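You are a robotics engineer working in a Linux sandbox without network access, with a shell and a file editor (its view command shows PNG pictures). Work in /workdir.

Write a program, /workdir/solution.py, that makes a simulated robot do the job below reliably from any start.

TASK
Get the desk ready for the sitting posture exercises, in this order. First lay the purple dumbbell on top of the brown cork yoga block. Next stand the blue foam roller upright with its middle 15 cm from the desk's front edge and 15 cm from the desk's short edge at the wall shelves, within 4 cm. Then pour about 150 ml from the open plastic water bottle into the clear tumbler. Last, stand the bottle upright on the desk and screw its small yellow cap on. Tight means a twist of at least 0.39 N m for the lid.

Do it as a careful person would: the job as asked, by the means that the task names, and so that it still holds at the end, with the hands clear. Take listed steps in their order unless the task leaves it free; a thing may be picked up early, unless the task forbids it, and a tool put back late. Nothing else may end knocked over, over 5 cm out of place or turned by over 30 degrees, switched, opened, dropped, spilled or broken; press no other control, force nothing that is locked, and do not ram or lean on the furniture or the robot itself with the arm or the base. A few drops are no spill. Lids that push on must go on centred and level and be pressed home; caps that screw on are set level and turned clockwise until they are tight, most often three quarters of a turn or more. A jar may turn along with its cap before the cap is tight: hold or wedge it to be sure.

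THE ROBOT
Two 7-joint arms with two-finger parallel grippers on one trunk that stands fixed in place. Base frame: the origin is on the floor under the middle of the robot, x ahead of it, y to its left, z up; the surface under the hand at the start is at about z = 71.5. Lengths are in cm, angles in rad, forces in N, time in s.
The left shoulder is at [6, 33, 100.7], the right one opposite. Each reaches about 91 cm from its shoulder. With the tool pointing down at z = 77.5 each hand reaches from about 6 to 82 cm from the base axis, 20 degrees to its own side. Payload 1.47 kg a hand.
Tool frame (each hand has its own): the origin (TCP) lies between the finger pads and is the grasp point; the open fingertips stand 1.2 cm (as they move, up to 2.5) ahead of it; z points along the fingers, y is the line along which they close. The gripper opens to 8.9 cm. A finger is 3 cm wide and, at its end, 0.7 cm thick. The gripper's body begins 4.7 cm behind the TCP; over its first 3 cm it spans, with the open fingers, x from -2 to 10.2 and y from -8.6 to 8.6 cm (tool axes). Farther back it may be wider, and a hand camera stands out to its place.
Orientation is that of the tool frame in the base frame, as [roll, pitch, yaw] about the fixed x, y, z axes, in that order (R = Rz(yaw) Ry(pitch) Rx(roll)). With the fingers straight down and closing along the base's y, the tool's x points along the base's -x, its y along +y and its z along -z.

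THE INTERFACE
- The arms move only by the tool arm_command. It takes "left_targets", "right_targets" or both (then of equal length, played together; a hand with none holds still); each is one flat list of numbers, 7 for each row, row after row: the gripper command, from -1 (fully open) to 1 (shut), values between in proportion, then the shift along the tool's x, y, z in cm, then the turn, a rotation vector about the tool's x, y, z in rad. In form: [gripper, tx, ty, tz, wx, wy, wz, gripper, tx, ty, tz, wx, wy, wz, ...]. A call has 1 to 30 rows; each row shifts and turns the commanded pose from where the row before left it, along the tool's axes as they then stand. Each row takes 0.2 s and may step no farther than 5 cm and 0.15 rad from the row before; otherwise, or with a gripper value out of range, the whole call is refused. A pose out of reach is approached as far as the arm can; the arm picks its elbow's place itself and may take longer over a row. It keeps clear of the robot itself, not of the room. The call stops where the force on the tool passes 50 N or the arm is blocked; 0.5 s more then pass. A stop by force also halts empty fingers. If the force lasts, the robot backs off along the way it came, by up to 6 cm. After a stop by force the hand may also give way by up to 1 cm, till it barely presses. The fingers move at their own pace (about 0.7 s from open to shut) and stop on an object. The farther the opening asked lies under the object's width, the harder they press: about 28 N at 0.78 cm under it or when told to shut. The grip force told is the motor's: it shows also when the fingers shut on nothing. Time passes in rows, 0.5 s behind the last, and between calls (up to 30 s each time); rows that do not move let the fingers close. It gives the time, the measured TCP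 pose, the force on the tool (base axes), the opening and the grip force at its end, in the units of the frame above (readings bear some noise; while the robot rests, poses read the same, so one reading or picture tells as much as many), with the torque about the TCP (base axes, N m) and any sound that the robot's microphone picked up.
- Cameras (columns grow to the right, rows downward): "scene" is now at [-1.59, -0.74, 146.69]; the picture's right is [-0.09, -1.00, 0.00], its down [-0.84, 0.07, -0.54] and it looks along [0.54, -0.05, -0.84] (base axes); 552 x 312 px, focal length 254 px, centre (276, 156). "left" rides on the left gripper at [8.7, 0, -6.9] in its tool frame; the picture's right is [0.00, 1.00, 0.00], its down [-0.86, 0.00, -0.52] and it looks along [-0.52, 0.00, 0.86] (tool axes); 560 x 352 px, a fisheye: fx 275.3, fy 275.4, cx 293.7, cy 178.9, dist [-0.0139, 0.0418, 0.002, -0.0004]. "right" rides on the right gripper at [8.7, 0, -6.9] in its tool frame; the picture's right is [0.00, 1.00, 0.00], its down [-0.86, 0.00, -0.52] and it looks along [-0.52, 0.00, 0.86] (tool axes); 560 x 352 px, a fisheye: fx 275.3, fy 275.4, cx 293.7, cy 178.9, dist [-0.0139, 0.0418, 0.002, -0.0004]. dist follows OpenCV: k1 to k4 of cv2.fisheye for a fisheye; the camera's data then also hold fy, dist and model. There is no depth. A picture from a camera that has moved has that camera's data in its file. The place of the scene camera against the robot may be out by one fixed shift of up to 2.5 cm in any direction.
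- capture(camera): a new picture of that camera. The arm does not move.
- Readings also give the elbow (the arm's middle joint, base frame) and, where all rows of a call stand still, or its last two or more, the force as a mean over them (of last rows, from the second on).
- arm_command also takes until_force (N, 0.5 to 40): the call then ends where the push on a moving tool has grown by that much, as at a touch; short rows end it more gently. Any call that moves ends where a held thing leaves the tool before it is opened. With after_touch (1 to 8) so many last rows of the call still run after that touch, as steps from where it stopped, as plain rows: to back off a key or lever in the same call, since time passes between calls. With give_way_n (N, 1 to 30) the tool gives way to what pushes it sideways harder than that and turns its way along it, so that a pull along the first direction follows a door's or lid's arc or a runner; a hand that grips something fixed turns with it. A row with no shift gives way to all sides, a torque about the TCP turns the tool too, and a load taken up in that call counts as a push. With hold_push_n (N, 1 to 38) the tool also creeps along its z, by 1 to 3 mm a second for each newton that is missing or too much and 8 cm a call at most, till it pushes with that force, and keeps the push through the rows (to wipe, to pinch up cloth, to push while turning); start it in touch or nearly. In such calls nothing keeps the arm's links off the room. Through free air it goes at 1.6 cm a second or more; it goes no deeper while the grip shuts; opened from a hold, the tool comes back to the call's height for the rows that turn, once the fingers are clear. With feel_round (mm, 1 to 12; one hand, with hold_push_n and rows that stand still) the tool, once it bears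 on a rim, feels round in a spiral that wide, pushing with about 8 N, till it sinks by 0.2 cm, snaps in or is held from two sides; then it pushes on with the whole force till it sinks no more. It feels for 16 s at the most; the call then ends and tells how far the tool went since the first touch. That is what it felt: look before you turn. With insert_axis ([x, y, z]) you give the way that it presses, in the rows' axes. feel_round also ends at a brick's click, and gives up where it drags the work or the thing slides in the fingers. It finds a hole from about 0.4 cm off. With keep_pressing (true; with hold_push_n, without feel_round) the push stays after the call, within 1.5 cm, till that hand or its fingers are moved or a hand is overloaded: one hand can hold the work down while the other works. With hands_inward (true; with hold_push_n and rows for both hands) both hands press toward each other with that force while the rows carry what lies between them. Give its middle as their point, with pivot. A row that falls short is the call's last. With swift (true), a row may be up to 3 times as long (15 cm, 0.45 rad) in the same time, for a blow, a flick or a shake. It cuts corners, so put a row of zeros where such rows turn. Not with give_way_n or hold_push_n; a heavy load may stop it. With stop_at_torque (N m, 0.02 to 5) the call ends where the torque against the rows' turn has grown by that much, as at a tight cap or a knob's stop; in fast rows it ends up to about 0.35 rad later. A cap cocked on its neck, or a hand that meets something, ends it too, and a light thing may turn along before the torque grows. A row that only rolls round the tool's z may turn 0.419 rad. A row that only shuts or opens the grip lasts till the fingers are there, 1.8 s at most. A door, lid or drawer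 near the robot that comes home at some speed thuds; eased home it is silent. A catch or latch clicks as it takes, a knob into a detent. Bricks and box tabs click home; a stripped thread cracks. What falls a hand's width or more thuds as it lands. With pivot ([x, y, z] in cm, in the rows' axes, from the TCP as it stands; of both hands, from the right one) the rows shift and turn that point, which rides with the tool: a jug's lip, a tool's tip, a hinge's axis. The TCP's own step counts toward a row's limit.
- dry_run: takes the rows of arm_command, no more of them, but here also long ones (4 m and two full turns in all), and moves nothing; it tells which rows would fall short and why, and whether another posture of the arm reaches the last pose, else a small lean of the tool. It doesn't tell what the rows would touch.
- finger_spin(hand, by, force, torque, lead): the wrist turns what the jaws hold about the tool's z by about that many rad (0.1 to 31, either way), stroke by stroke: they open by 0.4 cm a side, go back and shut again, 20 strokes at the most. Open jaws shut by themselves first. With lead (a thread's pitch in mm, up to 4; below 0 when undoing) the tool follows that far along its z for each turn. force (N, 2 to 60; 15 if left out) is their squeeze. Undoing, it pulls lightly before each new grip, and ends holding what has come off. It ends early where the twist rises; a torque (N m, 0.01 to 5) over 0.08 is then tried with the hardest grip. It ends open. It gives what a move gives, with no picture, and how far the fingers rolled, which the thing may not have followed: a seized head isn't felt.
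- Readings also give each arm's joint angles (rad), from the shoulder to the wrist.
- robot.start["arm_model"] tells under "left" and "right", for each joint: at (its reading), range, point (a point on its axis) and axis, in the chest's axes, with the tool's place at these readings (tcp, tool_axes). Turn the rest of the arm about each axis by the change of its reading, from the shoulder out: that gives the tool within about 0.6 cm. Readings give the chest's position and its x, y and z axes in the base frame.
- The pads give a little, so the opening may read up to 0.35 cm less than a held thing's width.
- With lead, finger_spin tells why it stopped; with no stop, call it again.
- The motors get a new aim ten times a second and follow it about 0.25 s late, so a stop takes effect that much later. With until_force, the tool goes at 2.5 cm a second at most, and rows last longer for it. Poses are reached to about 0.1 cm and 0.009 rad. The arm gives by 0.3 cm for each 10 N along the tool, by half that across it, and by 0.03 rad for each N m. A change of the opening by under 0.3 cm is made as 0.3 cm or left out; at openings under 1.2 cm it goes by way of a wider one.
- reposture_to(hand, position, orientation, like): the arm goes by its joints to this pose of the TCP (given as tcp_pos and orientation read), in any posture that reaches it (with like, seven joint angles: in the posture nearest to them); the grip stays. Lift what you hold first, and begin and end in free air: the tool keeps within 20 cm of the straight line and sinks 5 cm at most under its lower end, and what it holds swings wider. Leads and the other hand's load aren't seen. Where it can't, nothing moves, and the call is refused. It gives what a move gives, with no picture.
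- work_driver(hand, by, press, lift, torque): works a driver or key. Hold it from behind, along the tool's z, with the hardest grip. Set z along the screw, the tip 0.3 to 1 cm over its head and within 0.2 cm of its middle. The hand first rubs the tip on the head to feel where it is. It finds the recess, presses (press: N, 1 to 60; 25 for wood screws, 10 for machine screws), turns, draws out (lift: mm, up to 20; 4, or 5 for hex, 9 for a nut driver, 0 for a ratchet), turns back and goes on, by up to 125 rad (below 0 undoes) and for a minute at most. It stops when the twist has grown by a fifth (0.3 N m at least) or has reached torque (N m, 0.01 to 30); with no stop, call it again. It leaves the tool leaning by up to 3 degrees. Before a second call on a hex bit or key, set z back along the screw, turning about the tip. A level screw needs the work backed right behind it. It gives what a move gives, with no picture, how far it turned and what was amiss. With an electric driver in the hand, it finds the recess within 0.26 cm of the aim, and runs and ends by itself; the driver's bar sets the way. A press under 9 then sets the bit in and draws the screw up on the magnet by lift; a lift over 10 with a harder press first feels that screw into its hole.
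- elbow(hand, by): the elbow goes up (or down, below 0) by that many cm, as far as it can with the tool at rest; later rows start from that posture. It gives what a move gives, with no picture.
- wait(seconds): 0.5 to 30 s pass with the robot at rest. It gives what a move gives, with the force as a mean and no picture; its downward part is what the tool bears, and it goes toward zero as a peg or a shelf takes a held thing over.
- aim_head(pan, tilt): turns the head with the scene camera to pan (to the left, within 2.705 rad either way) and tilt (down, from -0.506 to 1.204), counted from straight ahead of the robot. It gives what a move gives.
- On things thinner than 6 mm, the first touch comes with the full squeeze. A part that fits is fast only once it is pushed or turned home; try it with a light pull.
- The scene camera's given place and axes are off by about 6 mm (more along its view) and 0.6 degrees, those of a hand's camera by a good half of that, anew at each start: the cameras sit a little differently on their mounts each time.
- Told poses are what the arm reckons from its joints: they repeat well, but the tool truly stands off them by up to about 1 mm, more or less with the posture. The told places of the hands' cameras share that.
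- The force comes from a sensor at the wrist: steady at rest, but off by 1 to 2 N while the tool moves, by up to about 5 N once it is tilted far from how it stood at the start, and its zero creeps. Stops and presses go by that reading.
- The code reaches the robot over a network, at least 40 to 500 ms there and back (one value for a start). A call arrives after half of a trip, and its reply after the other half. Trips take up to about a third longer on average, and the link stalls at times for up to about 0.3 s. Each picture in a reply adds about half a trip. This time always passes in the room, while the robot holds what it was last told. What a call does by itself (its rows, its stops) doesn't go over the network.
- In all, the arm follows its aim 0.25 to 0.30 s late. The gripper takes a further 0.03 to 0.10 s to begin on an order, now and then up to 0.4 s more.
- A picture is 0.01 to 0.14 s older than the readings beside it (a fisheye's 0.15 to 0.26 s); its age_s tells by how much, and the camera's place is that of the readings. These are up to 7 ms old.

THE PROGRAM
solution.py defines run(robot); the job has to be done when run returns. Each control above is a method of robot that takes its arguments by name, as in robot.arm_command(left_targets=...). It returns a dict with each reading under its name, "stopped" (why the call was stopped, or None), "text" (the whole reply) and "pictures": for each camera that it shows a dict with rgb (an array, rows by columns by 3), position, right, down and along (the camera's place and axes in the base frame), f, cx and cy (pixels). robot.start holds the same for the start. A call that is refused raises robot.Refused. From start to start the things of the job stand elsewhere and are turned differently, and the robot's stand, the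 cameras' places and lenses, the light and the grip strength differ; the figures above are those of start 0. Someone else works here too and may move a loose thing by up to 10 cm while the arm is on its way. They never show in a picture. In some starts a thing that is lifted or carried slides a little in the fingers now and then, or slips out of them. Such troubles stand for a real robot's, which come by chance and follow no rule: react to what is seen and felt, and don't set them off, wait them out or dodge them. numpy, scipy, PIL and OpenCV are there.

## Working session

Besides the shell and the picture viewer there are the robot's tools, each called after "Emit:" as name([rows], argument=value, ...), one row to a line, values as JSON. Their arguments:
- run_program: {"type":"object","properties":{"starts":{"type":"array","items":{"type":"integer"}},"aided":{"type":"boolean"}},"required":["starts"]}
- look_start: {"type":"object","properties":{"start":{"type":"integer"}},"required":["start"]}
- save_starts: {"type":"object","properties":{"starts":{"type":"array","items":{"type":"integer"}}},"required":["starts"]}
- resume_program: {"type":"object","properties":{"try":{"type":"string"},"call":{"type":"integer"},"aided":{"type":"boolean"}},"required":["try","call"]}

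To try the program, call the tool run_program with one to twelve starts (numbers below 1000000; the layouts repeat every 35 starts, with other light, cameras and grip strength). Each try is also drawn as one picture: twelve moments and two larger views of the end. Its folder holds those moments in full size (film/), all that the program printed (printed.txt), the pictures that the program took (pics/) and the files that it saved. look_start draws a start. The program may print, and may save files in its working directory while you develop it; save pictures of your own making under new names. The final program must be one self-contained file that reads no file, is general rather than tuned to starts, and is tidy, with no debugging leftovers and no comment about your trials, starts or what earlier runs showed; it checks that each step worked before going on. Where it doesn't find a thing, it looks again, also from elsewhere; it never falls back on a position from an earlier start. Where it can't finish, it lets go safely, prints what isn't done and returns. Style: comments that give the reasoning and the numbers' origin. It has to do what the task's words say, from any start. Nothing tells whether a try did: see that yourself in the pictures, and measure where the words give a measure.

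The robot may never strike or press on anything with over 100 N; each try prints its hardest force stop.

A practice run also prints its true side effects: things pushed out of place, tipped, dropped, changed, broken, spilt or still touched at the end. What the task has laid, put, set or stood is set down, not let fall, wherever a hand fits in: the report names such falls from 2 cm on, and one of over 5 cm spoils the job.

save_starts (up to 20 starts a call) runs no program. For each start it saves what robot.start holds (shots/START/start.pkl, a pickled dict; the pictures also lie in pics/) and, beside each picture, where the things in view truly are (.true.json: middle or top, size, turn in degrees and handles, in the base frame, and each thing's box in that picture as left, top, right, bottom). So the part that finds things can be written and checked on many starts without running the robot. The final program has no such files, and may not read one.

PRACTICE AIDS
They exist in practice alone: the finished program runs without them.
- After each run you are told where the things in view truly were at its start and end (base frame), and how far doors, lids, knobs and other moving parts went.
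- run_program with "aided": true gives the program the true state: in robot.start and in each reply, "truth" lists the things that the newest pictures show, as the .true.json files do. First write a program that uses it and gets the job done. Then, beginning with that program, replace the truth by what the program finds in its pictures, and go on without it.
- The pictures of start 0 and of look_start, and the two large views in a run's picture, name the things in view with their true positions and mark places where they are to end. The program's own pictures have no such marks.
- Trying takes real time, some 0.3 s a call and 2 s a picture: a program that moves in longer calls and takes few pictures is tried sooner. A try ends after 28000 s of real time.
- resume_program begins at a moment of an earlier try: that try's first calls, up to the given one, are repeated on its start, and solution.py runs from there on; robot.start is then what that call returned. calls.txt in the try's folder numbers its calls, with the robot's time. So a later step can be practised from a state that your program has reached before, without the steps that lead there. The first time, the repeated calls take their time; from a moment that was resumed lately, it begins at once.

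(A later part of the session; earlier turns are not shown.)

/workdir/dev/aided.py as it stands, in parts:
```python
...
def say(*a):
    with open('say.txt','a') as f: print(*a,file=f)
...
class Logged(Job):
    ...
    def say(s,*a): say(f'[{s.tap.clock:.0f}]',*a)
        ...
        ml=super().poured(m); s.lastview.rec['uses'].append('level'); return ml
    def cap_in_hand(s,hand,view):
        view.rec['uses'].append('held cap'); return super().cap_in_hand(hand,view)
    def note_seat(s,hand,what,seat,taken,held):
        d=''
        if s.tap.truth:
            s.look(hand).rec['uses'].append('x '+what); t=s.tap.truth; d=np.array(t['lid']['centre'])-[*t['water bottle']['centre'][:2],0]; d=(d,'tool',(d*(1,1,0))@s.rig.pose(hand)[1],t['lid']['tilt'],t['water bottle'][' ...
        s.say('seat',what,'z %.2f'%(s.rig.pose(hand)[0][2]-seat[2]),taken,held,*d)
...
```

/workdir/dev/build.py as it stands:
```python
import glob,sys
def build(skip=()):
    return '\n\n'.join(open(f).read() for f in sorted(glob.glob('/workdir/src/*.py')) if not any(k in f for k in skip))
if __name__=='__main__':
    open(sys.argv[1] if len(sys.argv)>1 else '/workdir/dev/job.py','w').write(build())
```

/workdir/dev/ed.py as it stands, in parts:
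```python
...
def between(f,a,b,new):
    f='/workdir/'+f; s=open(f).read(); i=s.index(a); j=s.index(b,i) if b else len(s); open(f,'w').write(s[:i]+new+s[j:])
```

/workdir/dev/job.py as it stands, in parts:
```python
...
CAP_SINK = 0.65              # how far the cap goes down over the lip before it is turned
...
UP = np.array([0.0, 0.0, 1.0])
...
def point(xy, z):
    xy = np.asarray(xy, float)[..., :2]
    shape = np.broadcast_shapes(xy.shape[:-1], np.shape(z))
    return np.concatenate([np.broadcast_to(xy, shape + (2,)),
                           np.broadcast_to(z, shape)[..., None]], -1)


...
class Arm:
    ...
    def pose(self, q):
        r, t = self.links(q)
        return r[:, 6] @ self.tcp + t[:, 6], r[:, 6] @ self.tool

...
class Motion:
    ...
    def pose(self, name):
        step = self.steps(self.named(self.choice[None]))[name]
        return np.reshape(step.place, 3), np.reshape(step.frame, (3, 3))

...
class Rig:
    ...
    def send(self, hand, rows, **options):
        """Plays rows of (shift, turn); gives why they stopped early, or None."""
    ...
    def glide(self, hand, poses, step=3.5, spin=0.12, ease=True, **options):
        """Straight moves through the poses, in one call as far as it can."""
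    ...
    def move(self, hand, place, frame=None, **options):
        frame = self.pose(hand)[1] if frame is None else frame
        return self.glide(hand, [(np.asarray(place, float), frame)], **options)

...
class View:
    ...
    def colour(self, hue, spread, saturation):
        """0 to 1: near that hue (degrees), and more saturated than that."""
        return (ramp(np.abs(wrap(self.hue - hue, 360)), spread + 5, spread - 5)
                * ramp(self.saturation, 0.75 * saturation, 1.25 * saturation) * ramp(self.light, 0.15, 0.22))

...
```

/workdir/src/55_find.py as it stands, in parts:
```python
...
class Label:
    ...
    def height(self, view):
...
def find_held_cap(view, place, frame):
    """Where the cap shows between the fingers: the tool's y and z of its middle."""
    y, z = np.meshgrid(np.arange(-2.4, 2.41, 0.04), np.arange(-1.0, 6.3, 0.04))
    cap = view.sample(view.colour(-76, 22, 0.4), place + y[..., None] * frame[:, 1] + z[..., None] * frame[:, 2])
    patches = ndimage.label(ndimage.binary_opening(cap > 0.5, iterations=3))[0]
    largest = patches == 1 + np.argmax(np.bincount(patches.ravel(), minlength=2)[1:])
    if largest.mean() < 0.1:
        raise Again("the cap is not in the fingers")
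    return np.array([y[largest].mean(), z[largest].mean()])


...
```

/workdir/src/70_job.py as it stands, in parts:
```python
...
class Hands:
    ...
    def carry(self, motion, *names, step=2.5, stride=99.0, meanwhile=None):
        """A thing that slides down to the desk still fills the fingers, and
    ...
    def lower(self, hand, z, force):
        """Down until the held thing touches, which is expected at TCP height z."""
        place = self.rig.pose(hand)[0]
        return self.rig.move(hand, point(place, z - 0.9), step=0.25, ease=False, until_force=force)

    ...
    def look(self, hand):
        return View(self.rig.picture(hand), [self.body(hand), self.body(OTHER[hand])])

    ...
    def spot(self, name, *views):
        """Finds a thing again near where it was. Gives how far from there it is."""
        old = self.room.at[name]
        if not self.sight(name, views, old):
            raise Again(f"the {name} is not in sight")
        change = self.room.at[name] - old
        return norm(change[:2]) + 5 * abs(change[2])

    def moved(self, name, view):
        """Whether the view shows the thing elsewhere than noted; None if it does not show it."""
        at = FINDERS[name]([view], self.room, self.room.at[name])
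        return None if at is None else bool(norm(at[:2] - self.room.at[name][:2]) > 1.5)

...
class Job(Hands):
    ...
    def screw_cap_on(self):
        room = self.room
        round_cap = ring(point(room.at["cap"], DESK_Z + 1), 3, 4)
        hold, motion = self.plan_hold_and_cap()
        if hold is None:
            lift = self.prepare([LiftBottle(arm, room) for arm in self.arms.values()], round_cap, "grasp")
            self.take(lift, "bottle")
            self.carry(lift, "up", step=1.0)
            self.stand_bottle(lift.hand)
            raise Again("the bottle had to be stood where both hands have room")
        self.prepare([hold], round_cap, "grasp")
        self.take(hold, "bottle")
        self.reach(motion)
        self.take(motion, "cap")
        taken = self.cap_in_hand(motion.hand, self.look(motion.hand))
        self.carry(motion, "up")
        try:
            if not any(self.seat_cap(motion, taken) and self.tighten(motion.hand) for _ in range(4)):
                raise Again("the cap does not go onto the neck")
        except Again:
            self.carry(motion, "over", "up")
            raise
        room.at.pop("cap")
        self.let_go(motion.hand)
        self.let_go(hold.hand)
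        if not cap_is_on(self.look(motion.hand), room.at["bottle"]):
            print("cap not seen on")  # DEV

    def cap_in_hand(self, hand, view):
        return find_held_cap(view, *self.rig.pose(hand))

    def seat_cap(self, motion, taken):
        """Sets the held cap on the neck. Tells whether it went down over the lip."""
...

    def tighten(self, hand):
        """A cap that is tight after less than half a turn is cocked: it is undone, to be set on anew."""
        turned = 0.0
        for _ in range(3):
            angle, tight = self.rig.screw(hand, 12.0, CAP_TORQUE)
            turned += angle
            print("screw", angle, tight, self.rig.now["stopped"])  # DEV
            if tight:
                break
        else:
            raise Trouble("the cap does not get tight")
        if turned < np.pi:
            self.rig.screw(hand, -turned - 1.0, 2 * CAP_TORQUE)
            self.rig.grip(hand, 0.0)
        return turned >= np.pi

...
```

View /workdir/tmp/a.png

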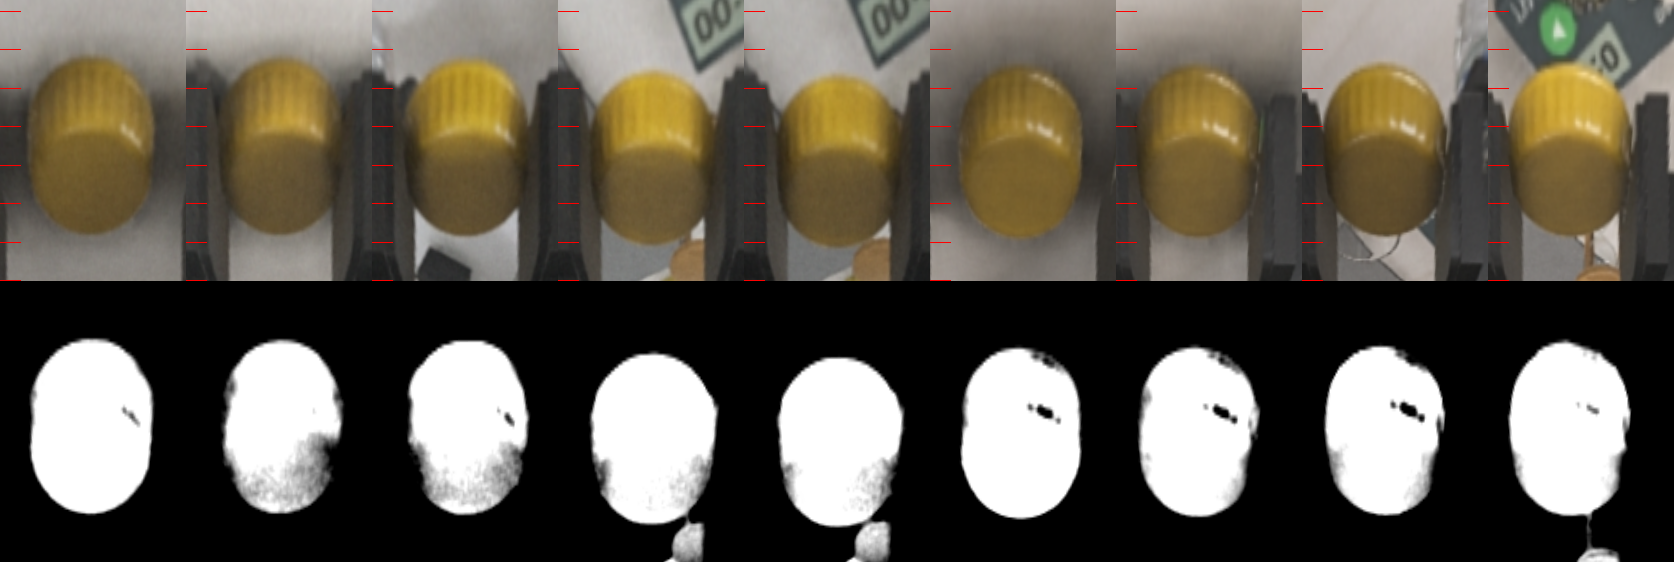

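```bash
cd /workdir; python3 - <<'E'
import sys; sys.path.insert(0,'dev'); from ed import *
f='src/55_find.py'
sub(f,'''"""Where the cap shows between the fingers: the tool's y and z of its middle."""''','''"""Where the cap's middle shows along the line between the fingers."""''')
sub(f,"view.colour(-76, 22, 0.4)","view.colour(-76, 22, 0.33)")
sub(f,"    return np.array([y[largest].mean(), z[largest].mean()])","    return y[largest].mean()")
f='src/70_job.py'
sub(f,"        taken = self.cap_in_hand(motion.hand, self.look(motion.hand))\n","")
sub(f,"self.seat_cap(motion, taken) and","self.seat_cap(motion) and")
between(f,"    def cap_in_hand(self, hand, view):","    def tighten",'''    def seat_cap(self, motion):
        """Sets the held cap on the neck. Tells whether it went down over the lip."""
        rig, hand = self.rig, motion.hand
        for _ in range(3):
            self.carry(motion, "over")
            view = self.look(hand)
            if self.spot("bottle", view) < 0.6:
                break
        # The fingers centre the cap, so what shows of an offset along their line is the camera's error.
        seat, frame = motion.pose("down")
        seat = seat - find_held_cap(view, *rig.pose(hand)) * frame[:, 1]
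        # The cap may have slid in the fingers: a first touch, 0.8 cm aside, finds the lip's height.
        rig.move(hand, seat + 0.8 * frame[:, 1] + (CAP_SINK + 1.2) * UP, frame, step=1.5)
        if not self.lower(hand, seat[2] + CAP_SINK, 3):
            return False
        lip = rig.pose(hand)[0][2]
        self.note_seat(hand, "lip", seat)  # DEV
        rig.glide(hand, [(rig.pose(hand)[0] + 0.6 * UP, frame), (point(seat, lip + 0.6), frame)], step=0.5)
        self.note_seat(hand, "above", seat)  # DEV
        self.lower(hand, lip - CAP_SINK, 4)
        self.note_seat(hand, "lowered", seat)  # DEV
        if rig.pose(hand)[0][2] > lip - CAP_SINK / 2:
            rig.send(hand, [np.zeros(6)] * 3, hold_push_n=8, feel_round=6)
            self.note_seat(hand, "felt", seat)  # DEV
        return rig.pose(hand)[0][2] < lip - CAP_SINK / 2

''')
f='dev/aided.py'
between(f,"    def cap_in_hand(s,hand,view):","    def moved",'''    def note_seat(s,hand,what,seat):
        d=''
        if s.tap.truth and what!='lip':
            s.look(hand).rec['uses'].append('x '+what); t=s.tap.truth; d=np.array(t['lid']['centre'])-[*t['water bottle']['centre'][:2],0]; p,f=s.rig.pose(hand)
            d=('cap-bottle',(d*(1,1,0))@f,'z',d[2],'in hand',(t['lid']['centre']-p)@f,'tilts',t['lid']['tilt'],t['water bottle']['tilt'])
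        s.say('seat',what,'z %.2f'%(s.rig.pose(hand)[0][2]-seat[2]),*d)
''')
E
python3 dev/build.py
```

```text
(no output)
```

Emit:
run_program(starts=[0,31,7], aided=true)

```text
start 0: the program ran to its end; ended at 390 s after 283 calls; force stops 0; side effects: dumbbell tipped; picture: runs/018_start0/film.png
truly, at the start (base frame, cm): dumbbell middle [37.0, 3.0, 74.1], turned 0.0 degrees; yoga block middle [58.4, 35.2, 75.2], turned -59.0 degrees; foam roller middle [37.0, 15.0, 86.5], turned -90.0 degrees; desk top [66.5, -30.0, 71.5], turned -90.0 degrees; water bottle middle [32.2, -21.8, 82.1], turned -127.0 degrees; tumbler middle [39.4, -41.1, 76.1], turned -98.0 degrees; start key middle [55.7, -19.5, 75.1], slid to -0.0 (shut 0.0, open 0.2); timer dial middle [57.4, -11.6, 75.9], turned to 0.0 degrees (shut 0.0, open 270.0); stretch timer middle [57.0, -15.0, 73.3], turned -90.0 degrees; hourglass middle [68.5, -25.5, 77.7], turned -90.0 degrees
truly, at the end (base frame, cm): dumbbell middle [57.7, 35.6, 81.6], turned 115.0 degrees; yoga block middle [58.4, 35.2, 75.2], turned -59.0 degrees; foam roller middle [39.0, 30.2, 86.5], turned -92.0 degrees; desk top [66.5, -30.0, 71.5], turned -90.0 degrees; water bottle middle [46.4, -16.0, 82.1], turned -51.0 degrees; tumbler middle [39.4, -41.1, 76.1], turned -98.0 degrees; lid middle [46.4, -16.0, 92.5], turned -9.0 degrees; timer dial middle [57.4, -11.6, 75.9], turned to 0.0 degrees (shut 0.0, open 270.0); start key middle [55.7, -19.5, 75.1], slid to -0.0 (shut 0.0, open 0.2); stretch timer middle [57.0, -15.0, 73.3], turned -90.0 degrees; massage ball middle [61.0, 4.0, 75.2], turned -90.0 degrees; hourglass middle [68.5, -25.5, 77.7], turned -90.0 degrees; ball tray middle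 [61.0, 8.0, 73.0], turned -90.0 degrees; massage ball middle [61.0, 12.0, 75.2], turned -90.0 degrees; resistance tube middle [78.8, 0.7, 72.1]; resistance tube grip middle [69.8, 14.6, 72.8], turned -90.0 degrees
truly, parts that move: start key slides from 0 (shut) to 2 (open) mm: -0 at the start, -0 to -0 on the way, -0 at the end; timer dial turns from 0 (shut) to 270 (open) degrees: 0 at the start, 0 to 0 on the way, 0 at the end; spray bottle trigger turns from 0 (shut) to 20 (open) degrees: -0 at the start, -0 to -0 on the way, -0 at the end; left pedal turns from 0 (shut) to 360 (open) degrees: -0 at the start, -0 to -0 on the way, -0 at the end
lay_dumbbell: stopped in row 6 (left hand): the held thing left the tool; the commanded pose is now the measured one; trying again
screw 4.416 True the twist at the wrist rose to the torque asked for
The job is done.

start 31: the program ran to its end; ended at 364 s after 271 calls; force stops 0; side effects: none; picture: runs/018_start31/film.png
truly, at the start (base frame, cm): dumbbell middle [42.0, 3.0, 74.1], turned 0.0 degrees; yoga block middle [65.5, 35.4, 75.2], turned 40.0 degrees; foam roller middle [43.2, 17.0, 86.5], turned 94.0 degrees; desk top [71.5, -30.0, 71.5], turned -90.0 degrees; water bottle middle [48.9, -6.2, 82.1], turned -88.0 degrees; tumbler middle [44.6, -42.6, 76.1], turned -144.0 degrees; massage ball middle [66.0, 12.0, 75.2], turned -90.0 degrees; massage ball middle [66.0, 4.0, 75.2], turned -90.0 degrees; lid middle [34.0, -5.0, 72.1], turned -90.0 degrees; ball tray middle [66.0, 8.0, 73.0], turned -90.0 degrees
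truly, at the end (base frame, cm): dumbbell middle [65.1, 35.4, 81.6], turned 40.0 degrees; yoga block middle [65.5, 35.4, 75.2], turned 40.0 degrees; foam roller middle [44.3, 30.2, 86.5], turned 97.0 degrees; desk top [71.5, -30.0, 71.5], turned -90.0 degrees; water bottle middle [49.5, -12.4, 82.1], turned -32.0 degrees; tumbler middle [44.6, -42.6, 76.1], turned -144.0 degrees; lid middle [49.5, -12.4, 92.5], turned 12.0 degrees; timer dial middle [62.5, -11.5, 75.9], turned to 0.0 degrees (shut 0.0, open 270.0); start key middle [60.7, -19.5, 75.1], slid to -0.0 (shut 0.0, open 0.2); stretch timer middle [62.0, -15.0, 73.3], turned -90.0 degrees; massage ball middle [66.0, 4.0, 75.2], turned -90.0 degrees; massage ball middle [66.0, 12.0, 75.2], turned -90.0 degrees; ball tray middle [66.0, 8.0, 73.0], turned -90.0 degrees; hourglass middle [73.5, -25.5, 77.7], turned -90.0 degrees; resistance tube grip middle [74.8, 14.6, 72.8], turned -90.0 degrees; resistance tube middle [83.8, 0.7, 72.1]
truly, parts that move: timer dial turns from 0 (shut) to 270 (open) degrees: 0 at the start, 0 to 0 on the way, 0 at the end; start key slides from 0 (shut) to 2 (open) mm: -0 at the start, -0 to -0 on the way, -0 at the end; left pedal turns from 0 (shut) to 360 (open) degrees: -0 at the start, -0 to -0 on the way, -0 at the end
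screw 4.573 True the twist at the wrist rose to the torque asked for
The job is done.

start 7: the program ran to its end; ended at 426 s after 290 calls; force stops 0; side effects: dumbbell tipped; picture: runs/018_start7/film.png
truly, at the start (base frame, cm): dumbbell middle [42.0, 3.0, 74.1], turned 0.0 degrees; yoga block middle [74.3, 33.2, 75.2], turned 168.0 degrees; foam roller middle [49.2, 15.0, 86.5], turned 172.0 degrees; desk top [71.5, -30.0, 71.5], turned -90.0 degrees; water bottle middle [42.7, -12.0, 82.1], turned -85.0 degrees; tumbler middle [45.9, -25.4, 76.1], turned 154.0 degrees; start key middle [60.7, -19.5, 75.1], slid to -0.0 (shut 0.0, open 0.2); timer dial middle [62.4, -11.6, 75.9], turned to 0.0 degrees (shut 0.0, open 270.0); lid middle [34.0, -5.0, 72.1], turned -90.0 degrees; stretch timer middle [62.0, -15.0, 73.3], turned -90.0 degrees; hourglass middle [73.5, -25.5, 77.7], turned -90.0 degrees; massage ball middle [66.0, 4.0, 75.2], turned -90.0 degrees
truly, at the end (base frame, cm): dumbbell middle [74.4, 32.5, 81.6], turned -8.0 degrees; yoga block middle [74.3, 33.2, 75.2], turned 168.0 degrees; foam roller middle [43.5, 30.0, 86.5], turned 171.0 degrees; desk top [71.5, -30.0, 71.5], turned -90.0 degrees; water bottle middle [48.1, -14.9, 82.1], turned -38.0 degrees; tumbler middle [45.9, -25.4, 76.1], turned 154.0 degrees; lid middle [48.1, -14.9, 92.5], turned -23.0 degrees; timer dial middle [62.4, -11.6, 75.9], turned to 0.0 degrees (shut 0.0, open 270.0); start key middle [60.7, -19.5, 75.1], slid to -0.0 (shut 0.0, open 0.2); stretch timer middle [62.0, -15.0, 73.3], turned -90.0 degrees; massage ball middle [66.0, 4.0, 75.2], turned -90.0 degrees; massage ball middle [66.0, 12.0, 75.2], turned -90.0 degrees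; ball tray middle [66.0, 8.0, 73.0], turned -90.0 degrees; hourglass middle [73.5, -25.5, 77.7], turned -90.0 degrees; resistance tube grip middle [74.8, 14.6, 72.8], turned -90.0 degrees; resistance tube middle [83.8, 0.7, 72.1]
truly, parts that move: start key slides from 0 (shut) to 2 (open) mm: -0 at the start, -0 to -0 on the way, -0 at the end; timer dial turns from 0 (shut) to 270 (open) degrees: 0 at the start, 0 to 0 on the way, 0 at the end
lay_dumbbell: stopped in row 6 (left hand): the held thing left the tool; the commanded pose is now the measured one; trying again
screw 4.294 True the twist at the wrist rose to the torque asked for
The job is done.
```

```bash
cd /workdir; ls; ls runs | tail -20; wc -l src/*.py dev/*.py; cat runs/018_start0/say.txt
```

```text
dev
pics
runs
shots
solution.py
src
start0
tmp
005_start0
006_start31
007_start31
008_start16
009_start16
010_start16
011_start16
012_start2
013_start2
014_start0
014_start3
015_start0
015_start3
016_start0
016_start3
017_start0
017_start3
018_start0
018_start31
018_start7
    29 src/00_head.py
    81 src/10_geometry.py
   196 src/20_arm.py
   193 src/30_plan.py
    91 src/40_rig.py
    88 src/50_view.py
   318 src/55_find.py
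    53 src/60_room.py
   346 src/65_motions.py
   532 src/70_job.py
   103 dev/aided.py
    39 dev/armview.py
    59 dev/base.py
     5 dev/build.py
    36 dev/colstat.py
    26 dev/dbg.py
    81 dev/dry.py
     4 dev/ed.py
    48 dev/exp_pour.py
  1945 dev/job.py
    14 dev/logs.py
     7 dev/lv.py
    15 dev/lv2.py
    17 dev/mont.py
    36 dev/pt.py
    20 dev/summ.py
    36 dev/t1.py
    11 dev/t10.py
    15 dev/t2.py
    11 dev/t3.py
    22 dev/t4.py
    35 dev/t5.py
    14 dev/t6.py
    11 dev/t7.py
     7 dev/t8.py
    10 dev/t9.py
    14 dev/why.py
  4568 total
[10] saw cap [28.82 -4.99  0.  ] [0, 1, 2, 3]
[10] == lay_dumbbell
[28] prepared LayDumbbell left cost 6.2 gap 1.5 [ -0.32  -0.46   0.     1.87  -0.04  -2.19 -18.57   4.17]
[38] took dumbbell width 2.88 unloaded 0.18
   [40] arm_command stopped in row 6 (left hand): the held thing left the tool; the commanded pose is now the 
PRINT lay_dumbbell: stopped in row 6 (left hand): the held thing left the tool; the commanded pose is now the measured one; trying again
[75] prepared LayDumbbell left cost 1.7 gap 2.5 [-0.42 -0.22  0.02  1.24 -0.02 10.11 -0.82  0.  ]
[85] took dumbbell width 2.88 unloaded 0.13
[88] weight 9.93 width 2.88
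[92] weight 9.89 width 2.84
[96] weight 9.69 width 2.88
   [100] arm_command stopped in row 14 (left hand): the force on the tool changed by as much as was asked; the 
[100] lowered to 0.65
[106] == stand_roller
[119] prepared StandRoller left cost 0.7 gap 2.5 [ 0.4  -0.51 -0.    0.    0.99 -0.04 -0.03]
[129] took roller width 2.09 unloaded 0.39
[131] weight 6.52 width 2.05
[134] weight 6.06 width 2.05
[136] weight 6.32 width 2.05
[139] weight 6.52 width 2.05
[141] weight 6.25 width 2.05
[144] weight 6.36 width 2.05
   [147] arm_command stopped in row 13 (left hand): the force on the tool changed by as much as was asked; the 
[147] lowered to 0.01
[153] == pour
[177] prepared Pour left cost 4.1 gap 1.7 [-1.61  0.44  0.84  1.47  7.04  7.05]
[193] took bottle width 6.08 unloaded 0.3 label 6.45 0.22
[195] weight 2.98 width 6.08
[226] WEIGHED 0 -2.842 0.13
[234] tilt 81.4 ml 0 flow 0.0 level [6.1  0.01] # 49
[235] tilt 82.6 ml 0 flow 0.0 level [6.46 0.  ] # 50
[236] tilt 83.7 ml 0 flow 0.0 level [1.38 0.01] # 51
[237] tilt 84.9 ml 0 flow 0.0 level [1.66 0.01] # 52
[238] tilt 86.0 ml 0 flow 0.0 level [6.18 0.01] # 53
[239] tilt 87.2 ml 0 flow 0.0 level [1.22 0.01] # 54
[240] tilt 88.3 ml 25 flow 27.6 level [1.94 0.05] # 55
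[241] tilt 88.3 ml 42 flow 17.4 level [2.46 0.06] # 56
[242] tilt 88.3 ml 54 flow 13.6 level [2.82 0.06] # 57
[242] tilt 89.5 ml 60 flow 5.5 level [2.98 0.07] # 58
[244] tilt 90.6 ml 72 flow 12.5 level [3.34 0.06] # 59
[244] tilt 91.8 ml 91 flow 20.4 level [3.86 0.07] # 60
[245] tilt 91.8 ml 111 flow 20.2 level [4.42 0.05] # 61
[246] tilt 91.8 ml 118 flow 7.3 level [4.62 0.06] # 62
[247] tilt 92.5 ml 132 flow 13.3 level [4.98 0.06] # 63
[248] tilt 92.5 ml 135 flow 3.3 level [5.06 0.06] # 64
[249] tilt 93.0 ml 143 flow 9.0 level [5.3  0.06] # 65
[252] tilt 93.0 ml 147 flow None level [5.38 0.06] # 66
[277] WEIGHED 147 -1.175 0.12
[277] adapt StandBottle None [17.4  19.92  0.42 -4.59  3.6 ]
[280] slid 0.15 67
   [292] arm_command stopped in row 15 (left hand): the force on the tool changed by as much as was asked; the 
[292] lowered to 0.11
[297] == screw_cap_on
[311] prepared HoldBottle left cost 2.4 gap 1.8 [-0.8   0.45]
[326] took bottle width 6.01 unloaded 0.51 label 6.5 0.32
[339] took cap width 3.17 unloaded -0.1
   [350] arm_command stopped in row 7 (right hand): the force on the tool changed by as much as was asked; the 
[350] lowered to -0.06
[350] seat lip z 0.59
[352] seat above z 1.18 cap-bottle [0. 0. 0.] z 94.0 in hand [-0.07 -0.04  1.94] tilts 0 0
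   [354] arm_command stopped in row 8 (right hand): the force on the tool changed by as much as was asked; the 
[354] lowered to 0.0
[354] seat lowered z -0.06 cap-bottle [ 0.08  0.06 -0.  ] z 92.8 in hand [-0.02 -0.04  1.9 ] tilts 0 0
   [379] finger_spin the twist at the wrist rose to the torque asked for
PRINT screw 4.416 True the twist at the wrist rose to the torque asked for
PRINT The job is done.
```

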